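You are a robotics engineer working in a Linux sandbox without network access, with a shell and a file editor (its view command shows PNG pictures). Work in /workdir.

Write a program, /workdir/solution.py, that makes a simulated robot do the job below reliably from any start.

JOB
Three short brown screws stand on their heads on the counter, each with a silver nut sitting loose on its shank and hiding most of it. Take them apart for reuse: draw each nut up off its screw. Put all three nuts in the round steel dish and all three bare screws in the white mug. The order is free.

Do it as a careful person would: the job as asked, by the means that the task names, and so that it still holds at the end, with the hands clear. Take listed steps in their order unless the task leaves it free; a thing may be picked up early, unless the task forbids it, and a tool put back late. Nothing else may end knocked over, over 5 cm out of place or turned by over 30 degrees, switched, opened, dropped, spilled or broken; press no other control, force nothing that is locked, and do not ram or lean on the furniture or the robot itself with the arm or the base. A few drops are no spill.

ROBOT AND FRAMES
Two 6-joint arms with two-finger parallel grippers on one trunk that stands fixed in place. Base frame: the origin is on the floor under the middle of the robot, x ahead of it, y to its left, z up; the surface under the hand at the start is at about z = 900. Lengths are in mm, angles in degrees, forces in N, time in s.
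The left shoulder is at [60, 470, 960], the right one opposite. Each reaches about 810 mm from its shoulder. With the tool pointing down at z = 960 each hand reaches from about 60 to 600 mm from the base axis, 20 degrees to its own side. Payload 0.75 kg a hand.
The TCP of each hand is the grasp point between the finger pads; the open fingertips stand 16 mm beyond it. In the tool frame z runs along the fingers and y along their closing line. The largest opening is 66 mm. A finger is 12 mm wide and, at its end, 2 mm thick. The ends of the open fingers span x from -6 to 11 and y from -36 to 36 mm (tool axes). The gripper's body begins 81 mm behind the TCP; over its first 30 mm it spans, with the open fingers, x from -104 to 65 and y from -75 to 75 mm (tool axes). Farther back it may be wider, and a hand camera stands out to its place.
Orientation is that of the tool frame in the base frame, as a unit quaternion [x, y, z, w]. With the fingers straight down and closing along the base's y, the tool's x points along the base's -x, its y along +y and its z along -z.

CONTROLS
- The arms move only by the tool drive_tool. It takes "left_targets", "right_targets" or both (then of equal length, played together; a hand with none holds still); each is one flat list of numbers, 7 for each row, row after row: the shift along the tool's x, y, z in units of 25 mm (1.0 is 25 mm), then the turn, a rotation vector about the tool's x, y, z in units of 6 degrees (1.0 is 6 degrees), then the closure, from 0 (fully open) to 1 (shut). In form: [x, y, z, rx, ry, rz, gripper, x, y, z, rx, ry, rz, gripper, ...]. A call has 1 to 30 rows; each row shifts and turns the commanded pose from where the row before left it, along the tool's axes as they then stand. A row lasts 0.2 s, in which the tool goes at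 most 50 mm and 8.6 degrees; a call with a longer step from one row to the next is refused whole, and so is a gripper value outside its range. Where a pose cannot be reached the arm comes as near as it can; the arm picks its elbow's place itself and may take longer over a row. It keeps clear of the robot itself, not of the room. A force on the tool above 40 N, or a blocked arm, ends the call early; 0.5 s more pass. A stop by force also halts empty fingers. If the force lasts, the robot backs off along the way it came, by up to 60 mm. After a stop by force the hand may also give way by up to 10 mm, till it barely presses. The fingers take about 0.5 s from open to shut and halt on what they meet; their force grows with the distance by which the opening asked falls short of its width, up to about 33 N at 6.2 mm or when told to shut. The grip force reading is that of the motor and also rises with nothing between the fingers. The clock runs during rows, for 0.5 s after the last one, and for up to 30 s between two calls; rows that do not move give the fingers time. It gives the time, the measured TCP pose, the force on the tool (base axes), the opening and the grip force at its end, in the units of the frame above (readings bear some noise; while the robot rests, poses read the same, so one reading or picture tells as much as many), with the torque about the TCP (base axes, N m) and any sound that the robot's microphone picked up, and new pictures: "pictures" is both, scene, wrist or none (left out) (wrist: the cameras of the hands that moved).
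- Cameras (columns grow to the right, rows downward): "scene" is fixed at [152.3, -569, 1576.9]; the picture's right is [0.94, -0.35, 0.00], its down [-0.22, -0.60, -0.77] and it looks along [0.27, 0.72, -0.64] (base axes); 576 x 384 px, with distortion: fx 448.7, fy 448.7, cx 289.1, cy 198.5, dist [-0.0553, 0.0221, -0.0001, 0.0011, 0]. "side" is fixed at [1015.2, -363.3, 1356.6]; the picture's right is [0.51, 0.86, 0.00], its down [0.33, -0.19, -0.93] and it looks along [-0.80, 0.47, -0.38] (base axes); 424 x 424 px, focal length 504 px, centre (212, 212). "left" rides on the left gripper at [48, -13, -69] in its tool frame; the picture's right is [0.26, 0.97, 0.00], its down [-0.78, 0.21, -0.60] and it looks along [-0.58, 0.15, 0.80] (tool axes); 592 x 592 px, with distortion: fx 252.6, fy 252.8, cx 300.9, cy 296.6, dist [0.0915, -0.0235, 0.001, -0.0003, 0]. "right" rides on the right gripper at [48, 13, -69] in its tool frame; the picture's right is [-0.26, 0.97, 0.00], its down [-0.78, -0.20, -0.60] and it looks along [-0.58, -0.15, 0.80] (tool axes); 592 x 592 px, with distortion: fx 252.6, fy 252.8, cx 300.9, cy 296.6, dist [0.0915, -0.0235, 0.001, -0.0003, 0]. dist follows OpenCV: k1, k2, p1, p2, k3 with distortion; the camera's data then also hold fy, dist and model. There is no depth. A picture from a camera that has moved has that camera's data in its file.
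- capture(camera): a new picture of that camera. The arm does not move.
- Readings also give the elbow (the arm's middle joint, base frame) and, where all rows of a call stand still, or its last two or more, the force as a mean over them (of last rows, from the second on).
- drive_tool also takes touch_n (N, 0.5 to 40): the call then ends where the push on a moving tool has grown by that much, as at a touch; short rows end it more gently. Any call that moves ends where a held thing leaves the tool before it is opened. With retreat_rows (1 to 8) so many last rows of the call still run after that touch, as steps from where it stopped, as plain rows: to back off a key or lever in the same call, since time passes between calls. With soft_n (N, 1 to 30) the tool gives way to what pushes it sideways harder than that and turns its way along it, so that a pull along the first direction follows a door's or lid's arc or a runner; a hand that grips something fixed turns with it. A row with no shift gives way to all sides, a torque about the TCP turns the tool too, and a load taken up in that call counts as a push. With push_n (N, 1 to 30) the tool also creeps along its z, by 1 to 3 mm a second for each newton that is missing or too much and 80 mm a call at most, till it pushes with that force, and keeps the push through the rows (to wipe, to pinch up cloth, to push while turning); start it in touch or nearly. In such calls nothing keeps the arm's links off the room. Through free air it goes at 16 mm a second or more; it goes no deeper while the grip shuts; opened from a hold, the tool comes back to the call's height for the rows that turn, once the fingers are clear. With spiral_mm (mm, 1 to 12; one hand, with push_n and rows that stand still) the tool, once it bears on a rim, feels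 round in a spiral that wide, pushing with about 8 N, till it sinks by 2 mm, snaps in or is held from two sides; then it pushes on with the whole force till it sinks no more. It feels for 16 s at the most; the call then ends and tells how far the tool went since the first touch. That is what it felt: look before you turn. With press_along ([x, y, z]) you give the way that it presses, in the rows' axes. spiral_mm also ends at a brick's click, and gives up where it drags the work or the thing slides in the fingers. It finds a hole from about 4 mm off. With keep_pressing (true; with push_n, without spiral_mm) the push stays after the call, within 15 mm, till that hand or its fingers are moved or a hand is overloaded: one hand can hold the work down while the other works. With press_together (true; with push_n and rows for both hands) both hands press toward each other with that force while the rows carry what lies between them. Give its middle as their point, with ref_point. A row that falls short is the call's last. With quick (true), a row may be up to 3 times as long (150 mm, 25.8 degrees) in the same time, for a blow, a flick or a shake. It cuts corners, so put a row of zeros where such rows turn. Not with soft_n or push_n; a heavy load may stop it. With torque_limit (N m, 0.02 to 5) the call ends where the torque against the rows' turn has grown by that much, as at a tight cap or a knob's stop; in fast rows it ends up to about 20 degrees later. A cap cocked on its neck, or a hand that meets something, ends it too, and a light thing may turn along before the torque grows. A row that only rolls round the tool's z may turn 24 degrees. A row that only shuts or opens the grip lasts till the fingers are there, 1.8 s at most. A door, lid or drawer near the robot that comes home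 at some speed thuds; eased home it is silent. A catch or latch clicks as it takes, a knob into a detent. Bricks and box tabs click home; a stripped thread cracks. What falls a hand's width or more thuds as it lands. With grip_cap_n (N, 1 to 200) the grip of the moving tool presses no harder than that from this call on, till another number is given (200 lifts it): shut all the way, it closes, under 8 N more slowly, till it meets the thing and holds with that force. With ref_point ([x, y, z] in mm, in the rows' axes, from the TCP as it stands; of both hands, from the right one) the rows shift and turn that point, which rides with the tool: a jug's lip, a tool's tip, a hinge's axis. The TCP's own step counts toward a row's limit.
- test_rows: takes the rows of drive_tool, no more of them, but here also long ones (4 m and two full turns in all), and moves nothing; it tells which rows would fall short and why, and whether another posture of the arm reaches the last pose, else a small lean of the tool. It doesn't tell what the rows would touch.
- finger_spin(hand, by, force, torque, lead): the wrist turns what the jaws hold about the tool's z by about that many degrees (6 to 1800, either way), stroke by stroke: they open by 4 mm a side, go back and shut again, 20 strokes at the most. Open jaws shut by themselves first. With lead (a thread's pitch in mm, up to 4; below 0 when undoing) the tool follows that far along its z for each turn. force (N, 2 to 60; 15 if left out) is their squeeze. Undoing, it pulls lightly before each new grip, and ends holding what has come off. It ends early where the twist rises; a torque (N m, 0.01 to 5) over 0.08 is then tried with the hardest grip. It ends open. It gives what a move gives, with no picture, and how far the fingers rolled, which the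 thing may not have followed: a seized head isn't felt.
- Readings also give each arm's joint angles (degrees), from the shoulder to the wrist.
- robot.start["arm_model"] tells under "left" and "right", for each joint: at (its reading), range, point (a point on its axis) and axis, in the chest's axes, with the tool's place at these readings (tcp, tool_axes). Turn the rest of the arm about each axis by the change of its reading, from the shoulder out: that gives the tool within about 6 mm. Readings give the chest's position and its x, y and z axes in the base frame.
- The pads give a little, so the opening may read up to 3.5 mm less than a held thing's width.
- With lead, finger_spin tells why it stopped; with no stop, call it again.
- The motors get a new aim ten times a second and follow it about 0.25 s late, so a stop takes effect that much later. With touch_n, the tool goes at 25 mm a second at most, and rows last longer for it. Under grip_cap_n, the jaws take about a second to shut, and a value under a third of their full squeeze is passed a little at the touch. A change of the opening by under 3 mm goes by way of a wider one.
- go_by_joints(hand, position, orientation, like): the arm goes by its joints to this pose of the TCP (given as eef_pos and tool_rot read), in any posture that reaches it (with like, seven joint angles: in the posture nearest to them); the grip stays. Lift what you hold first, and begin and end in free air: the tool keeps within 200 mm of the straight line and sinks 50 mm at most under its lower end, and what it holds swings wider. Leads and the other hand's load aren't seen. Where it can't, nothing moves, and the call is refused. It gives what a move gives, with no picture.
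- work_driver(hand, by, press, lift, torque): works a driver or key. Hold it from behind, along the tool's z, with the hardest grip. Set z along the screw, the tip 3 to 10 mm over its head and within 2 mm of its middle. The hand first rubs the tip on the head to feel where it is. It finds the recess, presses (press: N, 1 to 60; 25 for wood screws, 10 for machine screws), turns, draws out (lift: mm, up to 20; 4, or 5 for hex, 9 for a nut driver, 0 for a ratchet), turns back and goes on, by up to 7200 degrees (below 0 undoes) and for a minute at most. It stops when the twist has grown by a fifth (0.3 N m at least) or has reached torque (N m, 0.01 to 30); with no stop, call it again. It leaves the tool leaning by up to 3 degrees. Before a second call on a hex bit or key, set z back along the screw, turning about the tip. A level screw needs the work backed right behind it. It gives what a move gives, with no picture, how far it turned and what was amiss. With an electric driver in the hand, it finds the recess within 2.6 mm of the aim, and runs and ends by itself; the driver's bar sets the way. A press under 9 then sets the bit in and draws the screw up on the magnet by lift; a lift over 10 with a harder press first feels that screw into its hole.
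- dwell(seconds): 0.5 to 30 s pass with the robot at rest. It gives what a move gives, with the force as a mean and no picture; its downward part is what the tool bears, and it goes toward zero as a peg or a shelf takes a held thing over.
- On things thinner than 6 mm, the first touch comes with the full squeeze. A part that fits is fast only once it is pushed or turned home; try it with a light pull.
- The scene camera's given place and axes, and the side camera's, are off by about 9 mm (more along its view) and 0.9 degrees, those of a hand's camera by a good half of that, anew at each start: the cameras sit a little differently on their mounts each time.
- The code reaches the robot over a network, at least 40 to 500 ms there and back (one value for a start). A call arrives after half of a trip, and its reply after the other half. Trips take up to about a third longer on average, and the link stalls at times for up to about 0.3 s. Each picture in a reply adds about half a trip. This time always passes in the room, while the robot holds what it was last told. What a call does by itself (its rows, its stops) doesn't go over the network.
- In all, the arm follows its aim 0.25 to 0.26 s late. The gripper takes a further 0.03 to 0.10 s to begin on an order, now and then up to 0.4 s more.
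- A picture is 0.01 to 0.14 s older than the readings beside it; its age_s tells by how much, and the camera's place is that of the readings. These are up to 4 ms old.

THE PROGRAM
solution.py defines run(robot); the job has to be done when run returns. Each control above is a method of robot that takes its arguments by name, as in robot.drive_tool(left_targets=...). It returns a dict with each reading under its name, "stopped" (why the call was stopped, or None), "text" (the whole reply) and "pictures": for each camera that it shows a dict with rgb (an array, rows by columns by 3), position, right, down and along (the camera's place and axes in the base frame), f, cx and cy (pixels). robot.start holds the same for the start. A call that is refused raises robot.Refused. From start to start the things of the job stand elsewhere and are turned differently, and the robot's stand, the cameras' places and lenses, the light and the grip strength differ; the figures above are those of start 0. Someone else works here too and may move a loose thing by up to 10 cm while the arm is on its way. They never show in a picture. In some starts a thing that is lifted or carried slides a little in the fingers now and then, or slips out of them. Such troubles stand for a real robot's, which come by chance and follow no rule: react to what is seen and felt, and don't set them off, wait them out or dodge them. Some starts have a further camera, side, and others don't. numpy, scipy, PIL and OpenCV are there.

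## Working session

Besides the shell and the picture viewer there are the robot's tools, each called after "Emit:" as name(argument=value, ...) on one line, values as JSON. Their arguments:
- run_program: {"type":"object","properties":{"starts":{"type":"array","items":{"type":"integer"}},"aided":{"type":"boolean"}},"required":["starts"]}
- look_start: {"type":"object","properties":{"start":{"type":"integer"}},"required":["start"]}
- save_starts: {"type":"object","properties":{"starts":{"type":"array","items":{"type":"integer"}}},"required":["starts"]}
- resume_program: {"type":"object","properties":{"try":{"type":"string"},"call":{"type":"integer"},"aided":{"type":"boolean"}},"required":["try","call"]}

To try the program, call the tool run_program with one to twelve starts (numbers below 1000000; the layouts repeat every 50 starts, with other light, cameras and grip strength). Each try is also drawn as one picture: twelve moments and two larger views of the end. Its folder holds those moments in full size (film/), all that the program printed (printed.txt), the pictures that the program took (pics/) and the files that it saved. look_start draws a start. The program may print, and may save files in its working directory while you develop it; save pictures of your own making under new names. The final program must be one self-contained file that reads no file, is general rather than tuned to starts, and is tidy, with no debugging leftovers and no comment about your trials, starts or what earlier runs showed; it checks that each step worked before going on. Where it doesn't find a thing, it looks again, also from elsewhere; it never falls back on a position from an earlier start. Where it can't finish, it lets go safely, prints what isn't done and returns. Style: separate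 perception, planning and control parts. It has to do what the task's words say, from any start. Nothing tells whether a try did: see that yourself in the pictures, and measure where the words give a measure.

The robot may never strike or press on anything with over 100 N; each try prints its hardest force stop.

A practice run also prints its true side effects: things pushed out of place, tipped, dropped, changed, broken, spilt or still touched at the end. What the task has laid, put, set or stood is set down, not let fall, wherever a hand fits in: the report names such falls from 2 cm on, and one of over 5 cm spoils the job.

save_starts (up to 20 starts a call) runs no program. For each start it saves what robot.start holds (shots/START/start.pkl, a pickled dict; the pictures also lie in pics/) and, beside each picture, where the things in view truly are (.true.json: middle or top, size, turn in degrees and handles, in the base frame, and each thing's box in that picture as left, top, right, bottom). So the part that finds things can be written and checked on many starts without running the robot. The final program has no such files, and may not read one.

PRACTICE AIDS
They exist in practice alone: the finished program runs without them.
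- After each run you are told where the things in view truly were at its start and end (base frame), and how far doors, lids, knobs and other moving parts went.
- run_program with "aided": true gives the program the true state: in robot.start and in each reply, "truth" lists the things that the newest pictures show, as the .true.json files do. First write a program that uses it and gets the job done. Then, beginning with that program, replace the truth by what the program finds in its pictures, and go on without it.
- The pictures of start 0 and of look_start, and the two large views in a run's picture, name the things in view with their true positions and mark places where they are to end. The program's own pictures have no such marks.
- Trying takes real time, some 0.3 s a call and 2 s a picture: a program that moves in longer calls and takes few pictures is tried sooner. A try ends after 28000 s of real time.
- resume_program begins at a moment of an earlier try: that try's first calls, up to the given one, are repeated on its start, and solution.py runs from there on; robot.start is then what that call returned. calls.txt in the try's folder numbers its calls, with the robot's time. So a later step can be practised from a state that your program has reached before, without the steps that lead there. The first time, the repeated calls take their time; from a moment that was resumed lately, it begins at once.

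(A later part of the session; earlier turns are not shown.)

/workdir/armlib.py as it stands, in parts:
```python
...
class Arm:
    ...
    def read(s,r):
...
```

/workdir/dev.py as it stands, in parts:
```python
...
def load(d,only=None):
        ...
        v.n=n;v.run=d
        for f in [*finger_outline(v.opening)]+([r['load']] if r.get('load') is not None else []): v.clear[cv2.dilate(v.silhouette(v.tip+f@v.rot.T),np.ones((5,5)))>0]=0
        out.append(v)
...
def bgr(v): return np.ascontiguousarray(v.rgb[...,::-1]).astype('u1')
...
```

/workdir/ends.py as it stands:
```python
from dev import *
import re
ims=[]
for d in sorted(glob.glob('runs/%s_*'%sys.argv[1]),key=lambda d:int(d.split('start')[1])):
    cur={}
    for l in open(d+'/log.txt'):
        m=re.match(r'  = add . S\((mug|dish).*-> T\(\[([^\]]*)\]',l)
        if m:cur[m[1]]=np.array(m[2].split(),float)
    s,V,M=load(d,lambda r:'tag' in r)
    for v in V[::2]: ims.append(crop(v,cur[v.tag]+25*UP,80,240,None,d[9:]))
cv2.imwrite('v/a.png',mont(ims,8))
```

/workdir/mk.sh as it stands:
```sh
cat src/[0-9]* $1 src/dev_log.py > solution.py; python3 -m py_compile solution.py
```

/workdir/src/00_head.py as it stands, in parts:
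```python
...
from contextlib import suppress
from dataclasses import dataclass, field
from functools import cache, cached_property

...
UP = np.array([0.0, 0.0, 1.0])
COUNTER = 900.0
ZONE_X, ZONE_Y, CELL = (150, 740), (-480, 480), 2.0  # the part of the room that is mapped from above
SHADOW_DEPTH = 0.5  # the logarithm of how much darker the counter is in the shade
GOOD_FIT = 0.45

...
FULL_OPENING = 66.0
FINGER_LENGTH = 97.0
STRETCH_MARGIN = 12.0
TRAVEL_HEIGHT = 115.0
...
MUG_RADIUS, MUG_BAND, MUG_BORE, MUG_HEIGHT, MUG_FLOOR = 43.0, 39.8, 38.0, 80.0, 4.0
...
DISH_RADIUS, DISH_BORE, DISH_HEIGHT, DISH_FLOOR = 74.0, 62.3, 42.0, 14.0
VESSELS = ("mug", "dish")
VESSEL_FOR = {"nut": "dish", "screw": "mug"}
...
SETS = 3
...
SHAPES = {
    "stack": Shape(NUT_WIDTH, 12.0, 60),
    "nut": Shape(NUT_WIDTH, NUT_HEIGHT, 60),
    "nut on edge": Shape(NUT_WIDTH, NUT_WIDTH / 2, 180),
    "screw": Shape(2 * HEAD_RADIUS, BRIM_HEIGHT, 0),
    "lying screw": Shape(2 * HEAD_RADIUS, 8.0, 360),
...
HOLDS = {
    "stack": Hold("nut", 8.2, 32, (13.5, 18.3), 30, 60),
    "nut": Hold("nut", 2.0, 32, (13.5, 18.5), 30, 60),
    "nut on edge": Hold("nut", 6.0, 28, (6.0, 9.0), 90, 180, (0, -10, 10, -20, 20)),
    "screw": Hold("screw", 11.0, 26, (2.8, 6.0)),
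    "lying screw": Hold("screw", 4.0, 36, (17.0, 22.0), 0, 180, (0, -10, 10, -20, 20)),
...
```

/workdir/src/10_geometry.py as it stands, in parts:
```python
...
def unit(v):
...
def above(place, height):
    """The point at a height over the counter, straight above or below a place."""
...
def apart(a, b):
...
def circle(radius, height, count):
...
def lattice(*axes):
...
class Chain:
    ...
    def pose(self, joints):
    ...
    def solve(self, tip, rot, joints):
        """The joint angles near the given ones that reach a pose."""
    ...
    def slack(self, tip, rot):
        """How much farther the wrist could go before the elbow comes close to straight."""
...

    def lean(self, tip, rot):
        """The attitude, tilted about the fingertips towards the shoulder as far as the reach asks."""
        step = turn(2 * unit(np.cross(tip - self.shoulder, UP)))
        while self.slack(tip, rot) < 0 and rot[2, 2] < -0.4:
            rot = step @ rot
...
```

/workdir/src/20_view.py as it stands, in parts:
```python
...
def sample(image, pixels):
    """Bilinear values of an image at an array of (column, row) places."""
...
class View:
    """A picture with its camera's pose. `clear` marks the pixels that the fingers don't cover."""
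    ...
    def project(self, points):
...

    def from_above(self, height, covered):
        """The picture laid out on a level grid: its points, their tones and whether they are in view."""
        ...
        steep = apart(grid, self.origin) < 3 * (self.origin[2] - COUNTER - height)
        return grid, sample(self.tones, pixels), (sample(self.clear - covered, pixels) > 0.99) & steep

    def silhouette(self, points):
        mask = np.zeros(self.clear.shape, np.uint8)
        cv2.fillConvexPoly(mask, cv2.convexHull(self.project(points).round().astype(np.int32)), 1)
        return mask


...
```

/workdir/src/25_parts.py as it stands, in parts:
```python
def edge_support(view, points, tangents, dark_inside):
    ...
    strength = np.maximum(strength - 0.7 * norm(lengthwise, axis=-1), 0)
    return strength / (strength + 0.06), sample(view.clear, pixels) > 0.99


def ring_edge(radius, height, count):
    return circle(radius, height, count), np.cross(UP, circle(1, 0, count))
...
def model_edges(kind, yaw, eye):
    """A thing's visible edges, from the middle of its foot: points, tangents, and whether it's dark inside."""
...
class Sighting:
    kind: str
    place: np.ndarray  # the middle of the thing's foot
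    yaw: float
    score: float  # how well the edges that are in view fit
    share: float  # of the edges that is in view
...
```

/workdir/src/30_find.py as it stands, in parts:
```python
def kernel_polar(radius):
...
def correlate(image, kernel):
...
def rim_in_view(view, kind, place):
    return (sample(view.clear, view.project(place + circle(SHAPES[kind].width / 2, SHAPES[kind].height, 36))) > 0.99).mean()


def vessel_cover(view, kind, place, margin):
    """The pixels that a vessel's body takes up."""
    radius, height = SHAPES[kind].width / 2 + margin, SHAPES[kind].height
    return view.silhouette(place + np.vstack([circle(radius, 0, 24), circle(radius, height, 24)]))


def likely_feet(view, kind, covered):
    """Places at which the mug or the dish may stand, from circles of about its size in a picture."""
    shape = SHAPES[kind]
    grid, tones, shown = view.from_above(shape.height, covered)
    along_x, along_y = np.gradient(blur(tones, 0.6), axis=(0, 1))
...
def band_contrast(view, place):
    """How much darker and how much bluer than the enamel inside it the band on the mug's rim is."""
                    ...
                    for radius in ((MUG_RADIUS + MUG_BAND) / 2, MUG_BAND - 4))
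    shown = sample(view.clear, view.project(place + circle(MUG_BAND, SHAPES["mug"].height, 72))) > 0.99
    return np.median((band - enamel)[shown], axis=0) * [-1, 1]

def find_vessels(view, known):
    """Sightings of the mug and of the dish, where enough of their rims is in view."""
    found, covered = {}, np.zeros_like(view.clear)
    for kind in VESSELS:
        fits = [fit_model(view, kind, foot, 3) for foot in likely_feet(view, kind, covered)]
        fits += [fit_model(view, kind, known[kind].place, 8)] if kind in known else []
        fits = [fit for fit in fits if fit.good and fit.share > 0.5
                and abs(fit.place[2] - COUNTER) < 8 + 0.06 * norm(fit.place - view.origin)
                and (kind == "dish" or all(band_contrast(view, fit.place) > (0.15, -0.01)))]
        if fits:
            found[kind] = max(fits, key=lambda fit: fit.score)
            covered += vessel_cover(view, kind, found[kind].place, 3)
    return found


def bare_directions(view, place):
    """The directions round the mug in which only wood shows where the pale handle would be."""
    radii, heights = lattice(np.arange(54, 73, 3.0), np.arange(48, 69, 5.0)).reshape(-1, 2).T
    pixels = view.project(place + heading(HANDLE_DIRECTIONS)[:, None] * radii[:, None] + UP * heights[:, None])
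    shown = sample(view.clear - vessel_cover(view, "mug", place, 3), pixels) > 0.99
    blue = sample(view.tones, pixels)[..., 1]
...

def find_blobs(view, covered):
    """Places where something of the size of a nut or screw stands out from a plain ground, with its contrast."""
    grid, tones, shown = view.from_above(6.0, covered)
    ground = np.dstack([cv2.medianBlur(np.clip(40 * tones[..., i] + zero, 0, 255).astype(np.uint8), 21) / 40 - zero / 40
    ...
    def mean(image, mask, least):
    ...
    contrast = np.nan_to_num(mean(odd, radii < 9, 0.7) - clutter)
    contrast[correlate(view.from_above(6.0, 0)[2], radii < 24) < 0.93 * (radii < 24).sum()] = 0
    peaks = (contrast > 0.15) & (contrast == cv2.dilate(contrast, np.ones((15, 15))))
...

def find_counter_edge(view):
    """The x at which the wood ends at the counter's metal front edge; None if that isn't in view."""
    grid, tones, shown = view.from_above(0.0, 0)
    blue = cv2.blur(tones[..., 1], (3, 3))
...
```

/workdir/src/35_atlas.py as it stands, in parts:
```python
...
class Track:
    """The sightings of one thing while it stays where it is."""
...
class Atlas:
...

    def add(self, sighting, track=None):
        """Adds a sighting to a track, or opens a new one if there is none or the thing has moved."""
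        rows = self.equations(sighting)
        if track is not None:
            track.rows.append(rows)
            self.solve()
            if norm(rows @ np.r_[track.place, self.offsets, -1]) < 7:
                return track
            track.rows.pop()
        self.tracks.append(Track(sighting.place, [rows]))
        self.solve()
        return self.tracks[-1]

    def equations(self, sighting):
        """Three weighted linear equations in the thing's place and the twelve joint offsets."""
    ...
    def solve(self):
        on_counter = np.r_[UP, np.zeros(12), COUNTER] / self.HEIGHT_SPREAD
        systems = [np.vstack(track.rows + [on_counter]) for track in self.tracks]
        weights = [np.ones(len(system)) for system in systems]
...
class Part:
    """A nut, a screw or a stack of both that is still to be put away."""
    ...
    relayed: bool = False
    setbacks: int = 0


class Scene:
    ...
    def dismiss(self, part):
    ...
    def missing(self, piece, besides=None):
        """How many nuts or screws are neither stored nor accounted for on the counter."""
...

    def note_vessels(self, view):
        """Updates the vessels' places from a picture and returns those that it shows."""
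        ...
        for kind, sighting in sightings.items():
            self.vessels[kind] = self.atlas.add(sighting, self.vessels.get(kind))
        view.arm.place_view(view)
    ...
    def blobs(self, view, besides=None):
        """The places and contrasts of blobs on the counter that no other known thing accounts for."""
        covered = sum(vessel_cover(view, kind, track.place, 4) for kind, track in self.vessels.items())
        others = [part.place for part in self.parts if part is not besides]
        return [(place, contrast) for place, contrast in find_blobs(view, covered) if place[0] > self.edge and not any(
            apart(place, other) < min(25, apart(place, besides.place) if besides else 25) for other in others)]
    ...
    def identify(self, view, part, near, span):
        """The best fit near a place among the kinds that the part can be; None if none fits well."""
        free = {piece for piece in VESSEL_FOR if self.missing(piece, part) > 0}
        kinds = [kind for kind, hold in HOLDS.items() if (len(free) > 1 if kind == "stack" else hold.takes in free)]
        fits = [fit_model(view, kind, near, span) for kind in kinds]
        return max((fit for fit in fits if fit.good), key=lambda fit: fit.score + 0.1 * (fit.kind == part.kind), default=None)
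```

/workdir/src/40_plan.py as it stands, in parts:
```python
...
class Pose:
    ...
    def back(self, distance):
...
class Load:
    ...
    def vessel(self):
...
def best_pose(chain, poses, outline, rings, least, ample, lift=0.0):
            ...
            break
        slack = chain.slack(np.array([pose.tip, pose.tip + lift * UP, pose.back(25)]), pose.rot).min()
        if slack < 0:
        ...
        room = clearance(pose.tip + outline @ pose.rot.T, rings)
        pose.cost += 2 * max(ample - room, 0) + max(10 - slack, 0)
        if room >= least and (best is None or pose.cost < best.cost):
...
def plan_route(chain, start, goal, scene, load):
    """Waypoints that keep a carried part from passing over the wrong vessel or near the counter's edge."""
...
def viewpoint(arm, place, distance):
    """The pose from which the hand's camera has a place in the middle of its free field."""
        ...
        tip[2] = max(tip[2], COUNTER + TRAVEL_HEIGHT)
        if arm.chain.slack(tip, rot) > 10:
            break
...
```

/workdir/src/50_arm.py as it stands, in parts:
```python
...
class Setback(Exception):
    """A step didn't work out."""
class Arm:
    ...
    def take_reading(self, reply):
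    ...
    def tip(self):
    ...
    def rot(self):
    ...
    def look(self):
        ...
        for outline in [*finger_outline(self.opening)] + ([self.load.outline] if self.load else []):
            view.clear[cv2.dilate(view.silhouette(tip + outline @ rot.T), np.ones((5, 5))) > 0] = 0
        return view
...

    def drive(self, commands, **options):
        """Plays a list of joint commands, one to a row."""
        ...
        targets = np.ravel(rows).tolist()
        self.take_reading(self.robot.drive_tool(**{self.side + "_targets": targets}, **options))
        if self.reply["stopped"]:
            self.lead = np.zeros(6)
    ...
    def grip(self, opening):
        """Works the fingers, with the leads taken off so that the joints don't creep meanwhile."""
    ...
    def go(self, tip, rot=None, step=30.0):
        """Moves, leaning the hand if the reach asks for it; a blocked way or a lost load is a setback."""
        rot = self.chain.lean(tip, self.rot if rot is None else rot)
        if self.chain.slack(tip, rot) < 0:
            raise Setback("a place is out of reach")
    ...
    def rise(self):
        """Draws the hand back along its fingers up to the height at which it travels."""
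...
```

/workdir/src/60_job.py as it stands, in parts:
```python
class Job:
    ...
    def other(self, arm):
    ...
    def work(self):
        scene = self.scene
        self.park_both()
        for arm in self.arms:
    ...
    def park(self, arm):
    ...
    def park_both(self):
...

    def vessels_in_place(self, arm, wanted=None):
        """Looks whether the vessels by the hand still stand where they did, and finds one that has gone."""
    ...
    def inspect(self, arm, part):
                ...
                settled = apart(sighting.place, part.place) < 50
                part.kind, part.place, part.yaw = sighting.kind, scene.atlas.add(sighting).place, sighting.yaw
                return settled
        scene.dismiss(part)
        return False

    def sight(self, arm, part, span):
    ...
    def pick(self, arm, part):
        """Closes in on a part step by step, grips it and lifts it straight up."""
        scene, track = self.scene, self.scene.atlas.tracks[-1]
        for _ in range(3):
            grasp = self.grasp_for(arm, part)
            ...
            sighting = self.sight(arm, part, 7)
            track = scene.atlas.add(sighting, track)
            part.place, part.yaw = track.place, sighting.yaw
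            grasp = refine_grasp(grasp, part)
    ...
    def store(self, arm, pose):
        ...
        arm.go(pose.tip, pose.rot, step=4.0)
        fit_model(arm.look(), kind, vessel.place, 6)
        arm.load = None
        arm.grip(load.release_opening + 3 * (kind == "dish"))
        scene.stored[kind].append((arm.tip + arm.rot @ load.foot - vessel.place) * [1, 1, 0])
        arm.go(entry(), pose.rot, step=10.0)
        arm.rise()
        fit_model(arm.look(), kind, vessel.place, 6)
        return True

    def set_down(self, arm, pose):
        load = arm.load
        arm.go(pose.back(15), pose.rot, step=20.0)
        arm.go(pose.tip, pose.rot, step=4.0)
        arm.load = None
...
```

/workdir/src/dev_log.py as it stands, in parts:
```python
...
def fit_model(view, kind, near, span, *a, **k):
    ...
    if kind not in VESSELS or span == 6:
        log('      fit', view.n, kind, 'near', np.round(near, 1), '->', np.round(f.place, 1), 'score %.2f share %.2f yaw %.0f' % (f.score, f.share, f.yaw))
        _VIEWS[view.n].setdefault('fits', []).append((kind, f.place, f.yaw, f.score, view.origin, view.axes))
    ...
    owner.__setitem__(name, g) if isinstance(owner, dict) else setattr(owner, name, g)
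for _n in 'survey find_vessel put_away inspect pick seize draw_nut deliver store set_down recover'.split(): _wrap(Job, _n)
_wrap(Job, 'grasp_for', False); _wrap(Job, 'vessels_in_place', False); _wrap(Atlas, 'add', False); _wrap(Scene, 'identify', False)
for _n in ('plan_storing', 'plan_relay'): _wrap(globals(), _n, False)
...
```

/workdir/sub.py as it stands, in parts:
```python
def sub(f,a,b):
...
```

View /workdir/v/a.png

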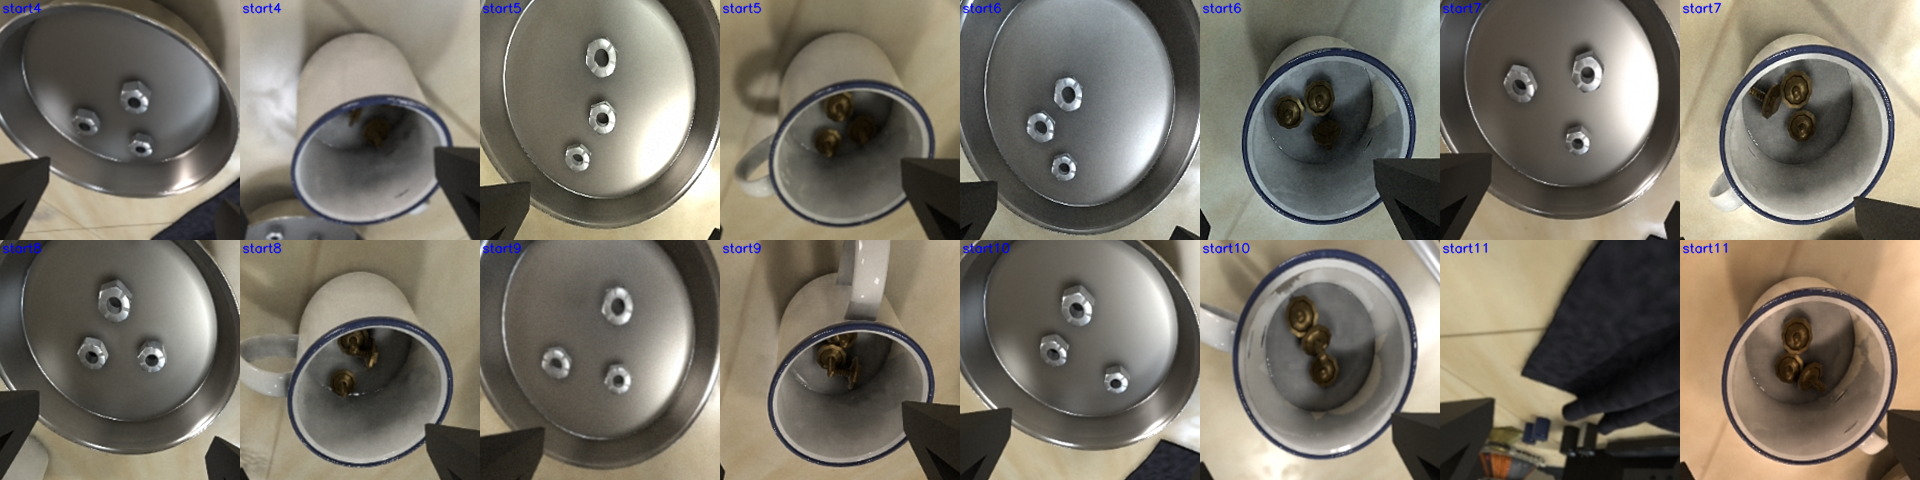

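```bash
cd /workdir; for d in runs/012_*; do grep -B3 -E 'add . S\((mug|dish).* T\(.*n1\) cpu' $d/log.txt | grep -E 'view|n1\) cpu' | grep -B1 -v -E 'view|None' | cut -c1-130| sed "s#^#$d#"; done; grep -h -E 'fit [0-9]+ (mug|dish)' runs/012_start{4,5,11}/log.txt | awk '{print $3, $(NF-4), $(NF-2)}' | paste - - -; grep -h -o 'stopped in.*' runs/012_start4/log.txt
```

```text
runs/012_start11   view 32 right
runs/012_start11  = add . S(dish [513.7 135.4 875.8] 0.54) T([483.5  83.8 898.9] n6) -> T([512.7 133.3 899.3] n1) cpu 0.0 [ 0.45  0.26 -0.15 -1.38
runs/012_start11   view 91 right
runs/012_start11  = add . S(dish [742.5  34.1 887.3] 0.45) T([484.5  86.9 899.2] n11) -> T([741.3  32.7 899.3] n1) cpu 0.0 [ 0.35  0.3  -0.32 -1.5
runs/012_start5   view 21 left
runs/012_start5  = add . S(mug [471.  -39.1 901.7] 0.77) T([399.6 -42.6 900.8] n4) -> T([471.  -39.2 900.4] n1) cpu 0.0 [ 0.14  0.22 -0.04 -0.28 
runs/012_start9   view 11 left
runs/012_start9  = add . S(dish [ 534.7 -173.5  876.1] 0.47) T([375.9  83.3 899.5] n1) -> T([ 528.5 -168.8  899.3] n1) cpu 0.0 [ 0.1   0.23  0.17
dish 0.69 0.62	dish 0.61 0.53	dish 0.66 0.84
mug 0.68 0.71	mug 0.42 0.44	mug 0.70 0.77
dish 0.60 0.64	dish 0.57 0.35	dish 0.64 1.00
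mug 0.71 0.69	mug 0.34 0.31	mug 0.72 0.73
dish 0.64 0.79	dish 0.61 0.45	dish 0.65 1.00
mug 0.71 0.62	mug 0.40 0.34	mug 0.73 0.71
dish 0.73 0.55	dish 0.57 0.25	dish 0.70 0.81
mug 0.71 0.62	mug 0.34 0.38	mug 0.73 0.69
dish 0.69 0.43	dish 0.55 0.23	dish 0.69 0.72
mug 0.72 0.65	mug 0.38 0.28	mug 0.73 0.70
dish 0.72 0.49	dish 0.74 0.39	dish 0.73 0.71
mug 0.72 0.69	mug 0.34 0.32	mug 0.74 0.72
dish 0.67 0.53	dish 0.65 0.44	dish 0.68 0.74
mug 0.67 0.58	mug 0.48 0.38	mug 0.70 0.62
dish 0.68 0.52	dish 0.56 0.29	dish 0.66 0.82
mug 0.67 0.65	mug 0.39 0.38	mug 0.71 0.70
dish 0.66 0.65	dish 0.61 0.31	dish 0.65 0.90
mug 0.69 0.67	mug 0.39 0.46	mug 0.73 0.70
stopped in row 3 (right hand): the force on the tool passed its limit at 40 N (the readings are from after the stop); the commanded pose is now the measured one 
```

```bash
cd /workdir; cat > t19.py <<'E'
from dev import *
ims=[]
for d,n in (('11',32),('11',91),('9',11)):
    v=load('runs/012_start'+d,[n])[1][0];im=bgr(v);im[v.clear==0]//=2
    for k,f in find_vessels(v,{}).items():
        print(k,f.place,f.score,f.share,v.origin)
        for q in v.project(f.place+model_edges(k,0,unit(v.origin-f.place))[0]):cv2.circle(im,(int(q[0]),int(q[1])),1,(0,0,255))
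    ims.append(im)
cv2.imwrite('v/a.png',np.hstack(ims))
E
python3 t19.py
```

```text
mug [ 429.12 -107.6   902.72] 0.6700484844313356 1.0 [ 320.36 -214.95 1088.63]
dish [743.42  35.03 886.99] 0.45221151849107993 0.7692307692307693 [ 455.69 -227.35 1080.7 ]
mug [470.03 -80.59 908.48] 0.4689379307864669 0.9479166666666666 [ 363.71   54.21 1102.53]
dish [ 534.73 -173.49  876.11] 0.46873854537397214 0.9259259259259259 [ 363.71   54.21 1102.53]
```

View /workdir/v/a.png

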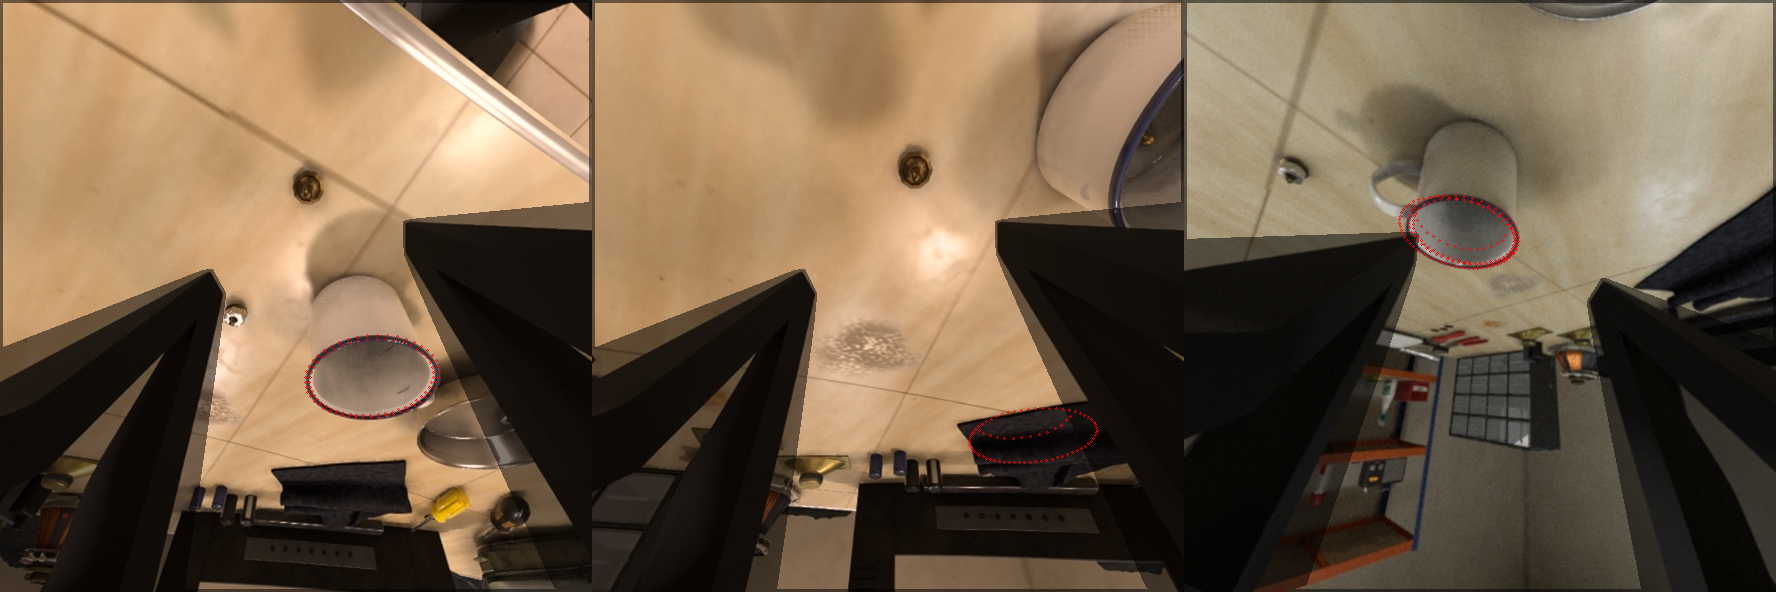

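```bash
cd /workdir; python3 - <<'E'
from sub import sub
sub('00_head.py','from dataclasses','from copy import copy\nfrom dataclasses')
sub('20_view.py','def from_above(self, height, covered):','def from_above(self, height):')
sub('20_view.py','(sample(self.clear - covered, pixels) > 0.99) & steep','self.shows(pixels) & steep')
sub('20_view.py','''    def from_above(''','''    def shows(self, pixels):
        return sample(self.clear, pixels) > 0.99

    def from_above(''')
sub('20_view.py','''    def silhouette(self, points):
        mask = np.zeros(self.clear.shape, np.uint8)
        cv2.fillConvexPoly(mask, cv2.convexHull(self.project(points).round().astype(np.int32)), 1)
        return mask
''','''    def without(self, points):
        """The same view with the pixels of a convex body left out."""
        view, hull = copy(self), cv2.convexHull(self.project(points).round().astype(np.int32))
        view.clear = cv2.polylines(cv2.fillConvexPoly(self.clear.copy(), hull, 0), [hull], True, 0, 4)
        return view
''')
sub('20_view.py','sample(view.clear, pixels) > 0.99\n\n\n','view.shows(pixels)\n\n\n')
sub('50_arm.py','''            view.clear[cv2.dilate(view.silhouette(tip + outline @ rot.T), np.ones((5, 5))) > 0] = 0''','''            view = view.without(tip + outline @ rot.T)''')
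sub('30_find.py','''    return (sample(view.clear, view.project(place + circle(SHAPES[kind].width / 2, SHAPES[kind].height, 36))) > 0.99).mean()''','''    """The share of a vessel's rim that is in view, and seen steeply enough to be told from other things."""
    rim = place + circle(SHAPES[kind].width / 2, SHAPES[kind].height, 36)
    return view.shows(view.project(rim)).mean() * (apart(place, view.origin) < 1.5 * (view.origin[2] - rim[0, 2]))''')
sub('30_find.py','''def vessel_cover(view, kind, place, margin):
    """The pixels that a vessel's body takes up."""
    radius, height = SHAPES[kind].width / 2 + margin, SHAPES[kind].height
    return view.silhouette(place + np.vstack([circle(radius, 0, 24), circle(radius, height, 24)]))
''','''def vessel_body(kind, place):
    radius, height = SHAPES[kind].width / 2 + 2, SHAPES[kind].height
    return place + np.vstack([circle(radius, 0, 24), circle(radius, height, 24)])
''')
sub('30_find.py','def likely_feet(view, kind, covered):','def likely_feet(view, kind):')
sub('30_find.py','view.from_above(shape.height, covered)','view.from_above(shape.height)')
sub('30_find.py','''sample(view.clear, view.project(place + circle(MUG_BAND, SHAPES["mug"].height, 72))) > 0.99''','''view.shows(view.project(place + circle(MUG_BAND, SHAPES["mug"].height, 72)))''')
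s=open('src/30_find.py').read()
i=s.index('def find_vessels');j=s.index('def bare_directions')
s=s[:i]+'''def find_vessels(view, known):
    """Sightings of the mug and of the dish, where enough of their rims is in view."""
    found = {}
    for kind in VESSELS:
        fits = [fit_model(view, kind, foot, 3) for foot in likely_feet(view, kind)]
        fits += [fit_model(view, kind, known[kind].place, 8)] if kind in known else []
        fits = [fit for fit in fits if fit.good and rim_in_view(view, kind, fit.place) > 0.5
                and abs(fit.place[2] - COUNTER) < 8 + 0.05 * norm(fit.place - view.origin)
                and (kind == "dish" or all(band_contrast(view, fit.place) > (0.15, -0.01)))]
        if fits:
            found[kind] = max(fits, key=lambda fit: fit.score)
        if kind in {**known, **found}:
            view = view.without(vessel_body(kind, {**known, **found}[kind].place))
    return found


'''+s[j:]
s=s.replace('''def find_counter_edge''','''def find_in_dish(view, dish):
    """Sightings of the parts on the dish's floor, starting from the spots that are richest in edges."""
    reach = np.arange(-DISH_BORE, DISH_BORE, CELL)
    grid = dish + lattice(reach, reach, [DISH_FLOOR])[:, :, 0]
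    pixels = view.project(grid + 6 * UP)
    edges = np.minimum(norm(sample(view.slopes, pixels), axis=-1), 0.15) * view.shows(pixels)
    richness = correlate(edges * (apart(grid, dish) < DISH_BORE - 4), kernel_polar(10)[0] < 10)
    found = []
    for _ in range(2 * SETS):
        spot = grid.reshape(-1, 3)[richness.argmax()]
        sighting = best_fit(view, [kind for kind in HOLDS if kind != "stack"], spot, 6)
        if sighting and all(apart(sighting.place, other.place) > 12 for other in found):
            found.append(sighting)
        richness[apart(grid, spot) < 15] = 0
    return found


def find_counter_edge''')
open('src/30_find.py','w').write(s)
sub('30_find.py','''sample(view.clear - vessel_cover(view, "mug", place, 3), pixels) > 0.99''','''view.without(vessel_body("mug", place)).shows(pixels)''')
sub('30_find.py','''def find_blobs(view, covered):''','''def find_blobs(view, bodies):''')
sub('30_find.py','view.from_above(6.0, covered)','reduce(View.without, bodies, view).from_above(6.0)')
sub('30_find.py','view.from_above(6.0, 0)','view.from_above(6.0)')
sub('30_find.py','view.from_above(0.0, 0)','view.from_above(0.0)')
sub('00_head.py','cache, cached_property','cache, cached_property, reduce')
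sub('00_head.py','GOOD_FIT = 0.45','GOOD_FIT = 0.48')
open('src/25_parts.py','a').write('''def tone_contrast(sighting):
    """How much brighter and how much bluer a part is than the ground round it."""
    view, height = sighting.view, SHAPES[sighting.kind].height
    body, ground = (view.project(sighting.place + circle(radius, height, 24)) for radius in (5.5, 19))
    return np.median(sample(view.tones, body), axis=0) - np.median(sample(view.tones, ground), axis=0)


def best_fit(view, kinds, near, span, expected=None):
    """The kind of part that fits best near a place; None if none fits well."""
    fits = [fit_model(view, kind, near, span) for kind in kinds]
    return max((fit for fit in fits if fit.good), key=lambda fit: fit.score + 0.08 * (fit.kind == expected), default=None)


''')
sub('35_atlas.py','''        fits = [fit_model(view, kind, near, span) for kind in kinds]
        return max((fit for fit in fits if fit.good), key=lambda fit: fit.score + 0.1 * (fit.kind == part.kind), default=None)''','''        sighting = best_fit(view, kinds, near, span, part.kind)
        return sighting if sighting and self.vessel_at(sighting.place) not in ("mug", VESSEL_FOR[HOLDS[sighting.kind].takes]) else None''')
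sub('35_atlas.py','"""The best fit near a place among the kinds that the part can be; None if none fits well."""','"""The best fit near a place among the kinds that the part can be; None if none fits, or one that is put away."""')
sub('35_atlas.py','''        covered = sum(vessel_cover(view, kind, track.place, 4) for kind, track in self.vessels.items())''','''        bodies = [vessel_body(kind, track.place) for kind, track in self.vessels.items()]''')
sub('35_atlas.py','find_blobs(view, covered)','find_blobs(view, bodies)')
sub('35_atlas.py','''    def note_vessels(''','''    def vessel_at(self, place):
        return next((kind for kind, track in self.vessels.items() if apart(place, track.place) < SHAPES[kind].width / 2), None)

    def note_loss(self, load, tip):
        """Notes a part that has left the fingers unasked: inside its vessel it is stored, else it's to be looked for."""
        if self.vessel_at(tip) == load.vessel and tip[2] < COUNTER + SHAPES[load.vessel].height:
            self.stored[load.vessel].append((tip - self.vessels[load.vessel].place) * [1, 1, 0])
        else:
            self.parts.append(Part(HOLDS[load.kind].takes, above(tip, 0)))

    def note_dish(self, view):
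        """Looks for missing parts in the dish: a nut may stay there, a screw has to come out."""
        dish = self.vessels["dish"].place
        found = find_in_dish(view, dish)
        nuts = [(sighting.place - dish) * [1, 1, 0] for sighting in found if HOLDS[sighting.kind].takes == "nut"]
        if 0 <= len(nuts) - len(self.stored["dish"]) <= self.missing("nut"):
            self.stored["dish"] = nuts
        screws = [Part(sighting.kind, sighting.place) for sighting in found if HOLDS[sighting.kind].takes == "screw"]
        self.parts += screws[:self.missing("screw")]

    def note_part(self, part, sighting):
        """Starts a new track for a part."""
        part.track = self.atlas.add(sighting, Track(sighting.place, COUNTER + DISH_FLOOR * (self.vessel_at(sighting.place) == "dish")))
        part.kind, part.place, part.yaw = sighting.kind, part.track.place, sighting.yaw

    def note_vessels(''')
sub('35_atlas.py','''    place: np.ndarray
    rows: list''','''    place: np.ndarray
    ground: float = COUNTER
    rows: list''')
sub('35_atlas.py','''    def add(self, sighting, track=None):
        """Adds a sighting to a track, or opens a new one if there is none or the thing has moved."""
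        rows = self.equations(sighting)
        if track is not None:
            track.rows.append(rows)
            self.solve()
            if norm(rows @ np.r_[track.place, self.offsets, -1]) < 7:
                return track
            track.rows.pop()
        self.tracks.append(Track(sighting.place, [rows]))
        self.solve()
        return self.tracks[-1]
''','''    def open_track(self, sighting, ground=COUNTER):
        self.tracks.append(Track(sighting.place, ground, [self.equations(sighting)]))
        self.solve()
        return self.tracks[-1]

    def add(self, sighting, track):
        """Adds a sighting to a track and returns that, or a new one if the thing has moved."""
        track.rows.append(self.equations(sighting))
        self.solve()
        if norm(track.rows[-1] @ np.r_[track.place, self.offsets, -1]) < 7:
            return track
        track.rows.pop()
        return self.open_track(sighting, track.ground)
''')
sub('35_atlas.py','''        on_counter = np.r_[UP, np.zeros(12), COUNTER] / self.HEIGHT_SPREAD
        systems = [np.vstack(track.rows + [on_counter]) for track in self.tracks]''','''        systems = [np.vstack(track.rows + [np.r_[UP, np.zeros(12), track.ground] / self.HEIGHT_SPREAD]) for track in self.tracks]''')
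sub('35_atlas.py','''    ground: float = COUNTER
    rows: list = field(default_factory=list)''','''    ground: float
    rows: list''')
sub('00_head.py','dataclass, field','dataclass')
sub('35_atlas.py','''self.atlas.add(sighting, Track(sighting.place, COUNTER + DISH_FLOOR * (self.vessel_at(sighting.place) == "dish")))''','''self.atlas.open_track(sighting, COUNTER + DISH_FLOOR * (self.vessel_at(sighting.place) == "dish"))''')
sub('35_atlas.py','''self.atlas.add(sighting, self.vessels.get(kind))''','''self.atlas.add(sighting, self.vessels[kind]) if kind in self.vessels else self.atlas.open_track(sighting)''')
sub('35_atlas.py','''    setbacks: int = 0
''','''    setbacks: int = 0
    track: Track = None
''')
sub('60_job.py','''                part.kind, part.place, part.yaw = sighting.kind, scene.atlas.add(sighting).place, sighting.yaw
                return settled
        scene.dismiss(part)
        return False
''','''                scene.note_part(part, sighting)
                return settled
        scene.dismiss(part)
        self.look_into_dish()
        return False
''')
sub('60_job.py','''        scene, track = self.scene, self.scene.atlas.tracks[-1]
''','''        scene = self.scene
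''')
sub('60_job.py','''            track = scene.atlas.add(sighting, track)
            part.place, part.yaw = track.place, sighting.yaw''','''            part.track = scene.atlas.add(sighting, part.track)
            part.place, part.yaw = part.track.place, sighting.yaw''')
sub('60_job.py','''    def vessels_in_place(''','''    def look_into_dish(self):
        place = self.scene.vessels["dish"].place
        arm = min(self.arms, key=lambda arm: apart(place, arm.chain.shoulder))
        arm.grip(FULL_OPENING)
        view = self.look_from(arm, viewpoint(arm, place, 220))
        if "dish" in self.scene.note_vessels(view):
            self.scene.note_dish(view)

    def vessels_in_place(''')
sub('60_job.py','''        fit_model(arm.look(), kind, vessel.place, 6)
        arm.load = None
        arm.grip(load.release_opening + 3 * (kind == "dish"))
        scene.stored[kind].append((arm.tip + arm.rot @ load.foot - vessel.place) * [1, 1, 0])
        arm.go(entry(), pose.rot, step=10.0)
        arm.rise()
        fit_model(arm.look(), kind, vessel.place, 6)
        return True
''','''        arm.load = None
        arm.grip(load.release_opening + 3 * (kind == "dish"))
        foot = arm.tip + arm.rot @ load.foot
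        scene.stored[kind].append((foot - vessel.place) * [1, 1, 0])
        arm.go(entry(), pose.rot, step=10.0)
        arm.rise()
        if not fit_model(arm.look(), kind, vessel.place, 6).good:
            scene.stored[kind].pop()
            scene.parts.append(Part(HOLDS[load.kind].takes, above(foot, 0)))
            self.find_vessel(arm, kind)
        return True
''')
sub('10_geometry.py','''    def lean(self, tip, rot):''','''    def lean(self, tip, rot, slack):''')
sub('10_geometry.py','''as far as the reach asks."""''','''until the arm has that much slack."""''')
sub('10_geometry.py','''while self.slack(tip, rot) < 0 and''','''while self.slack(tip, rot) < slack and''')
sub('50_arm.py','''self.rot if rot is None else rot)
        if self.chain''','''self.rot if rot is None else rot, EASY_SLACK * (tip[2] > COUNTER + TRAVEL_HEIGHT - 1))
        if self.chain''')
sub('00_head.py','STRETCH_MARGIN = 12.0','STRETCH_MARGIN, EASY_SLACK = 12.0, 12.0')
sub('40_plan.py','max(10 - slack, 0)','max(EASY_SLACK - slack, 0)')
sub('40_plan.py','slack(tip, rot) > 10:','slack(tip, rot) > EASY_SLACK:')
sub('40_plan.py','pose.back(25)]','pose.back(65)]')
sub('50_arm.py','''        self.take_reading(self.robot.drive_tool(**{self.side + "_targets": targets}, **options))
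''','''        try:
            self.take_reading(self.robot.drive_tool(**{self.side + "_targets": targets}))
        except self.robot.Refused as refusal:
            raise Setback(f"a move was refused ({refusal})") from refusal
''')
s=open('src/50_arm.py').read().replace(', **options','');open('src/50_arm.py','w').write(s)
sub('dev_log.py',"_wrap(Atlas, 'add', False);","_wrap(Atlas, 'add', False); _wrap(Atlas, 'open_track', False);")
sub('dev_log.py',"set_down recover'","set_down recover look_into_dish'")
sub('dev_log.py',"(f.score, f.share, f.yaw))","(f.score, f.share, f.yaw), '' if kind in VESSELS else tone_contrast(f))")
s=open('dev.py').read().replace("v.clear[cv2.dilate(v.silhouette(v.tip+f@v.rot.T),np.ones((5,5)))>0]=0","v=v.without(v.tip+f@v.rot.T)");open('dev.py','w').write(s)
E
sed -i 's/= add . S/= (?:add|open_track) . S/' ends.py
cat > exp7.py <<'E'
_travel = Job.travel
def run(robot):
    rng = np.random.default_rng(int(abs(robot.start['pictures']['left']['f']) * 1000)); dropped = []
    def travel(self, arm, tip, rot):
        piece = arm.load and HOLDS[arm.load.kind].takes
        if arm.load and arm.load.kind == piece and dropped.count(piece) < 2 and rng.random() < .7:
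            dropped.append(piece); arm.rise(); self.park(self.other(arm))
            route = [arm.tip] + plan_route(arm.chain, arm.tip, tip, self.scene, arm.load); k = rng.integers(len(route) - 1)
            for w in route[1:k + 1]: arm.go(w, rot)
            w = route[k] + rng.uniform(.1, 1) * (route[k + 1] - route[k]); arm.go(w, rot)
            log('DROP', piece, w); arm.grip(30); arm.grip(0)
            arm.go(w + 25 * unit(route[k + 1] - route[k]))
        _travel(self, arm, tip, rot)
    Job.travel = travel
    job = Job(robot)
    job.work()
    for arm, kind in ((job.arms[0], 'dish'), (job.arms[1], 'mug')):
        arm.grip(66)
        for d in (230, 300):
            job.look_from(arm, viewpoint(arm, job.scene.vessels[kind].place, d)); _VIEWS[-1]['tag'] = kind
    job.park_both(); job.report()
E
sh mk.sh exp7.py; cat > t23.py <<'E'
from dev import *
import time
for d in sorted(glob.glob('runs/012_*')):
    s,V,M=load(d,lambda r:r.get('tag')=='dish')
    for v in V[:1]:
        F=find_vessels(v,{})
        if 'dish' in F:
            t=time.time();print(d,[(f.kind,round(f.score,2),round(f.place[2]),tone_contrast(f)) for f in find_in_dish(v,F['dish'].place)],time.time()-t)
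E
python3 t23.py | sed 's/np.float[0-9]*//g; s/, dtype=float32//g'
```

```text
Traceback (most recent call last):
  File "<stdin>", line 19, in <module>
  File "/workdir/sub.py", line 2, in sub
    f='/workdir/src/'+f;s=open(f).read(); assert s.count(a)==1,(f,a,s.count(a)); open(f,'w').write(s.replace(a,b))
                                                 ^^^^^^^^^^^^^
AssertionError: ('/workdir/src/20_view.py', 'sample(view.clear, pixels) > 0.99\n\n\n', 0)
Traceback (most recent call last):
  File "/workdir/t23.py", line 4, in <module>
    s,V,M=load(d,lambda r:r.get('tag')=='dish')
          ~~~~^^^^^^^^^^^^^^^^^^^^^^^^^^^^^^^^^
  File "/workdir/dev.py", line 13, in load
    for f in [*finger_outline(v.opening)]+([r['load']] if r.get('load') is not None else []): v.clear[cv2.dilate(v.silhouette(v.tip+f@v.rot.T),np.ones((5,5)))>0]=0
                                                                                                                 ^^^^^^^^^^^^
AttributeError: 'View' object has no attribute 'silhouette'
```

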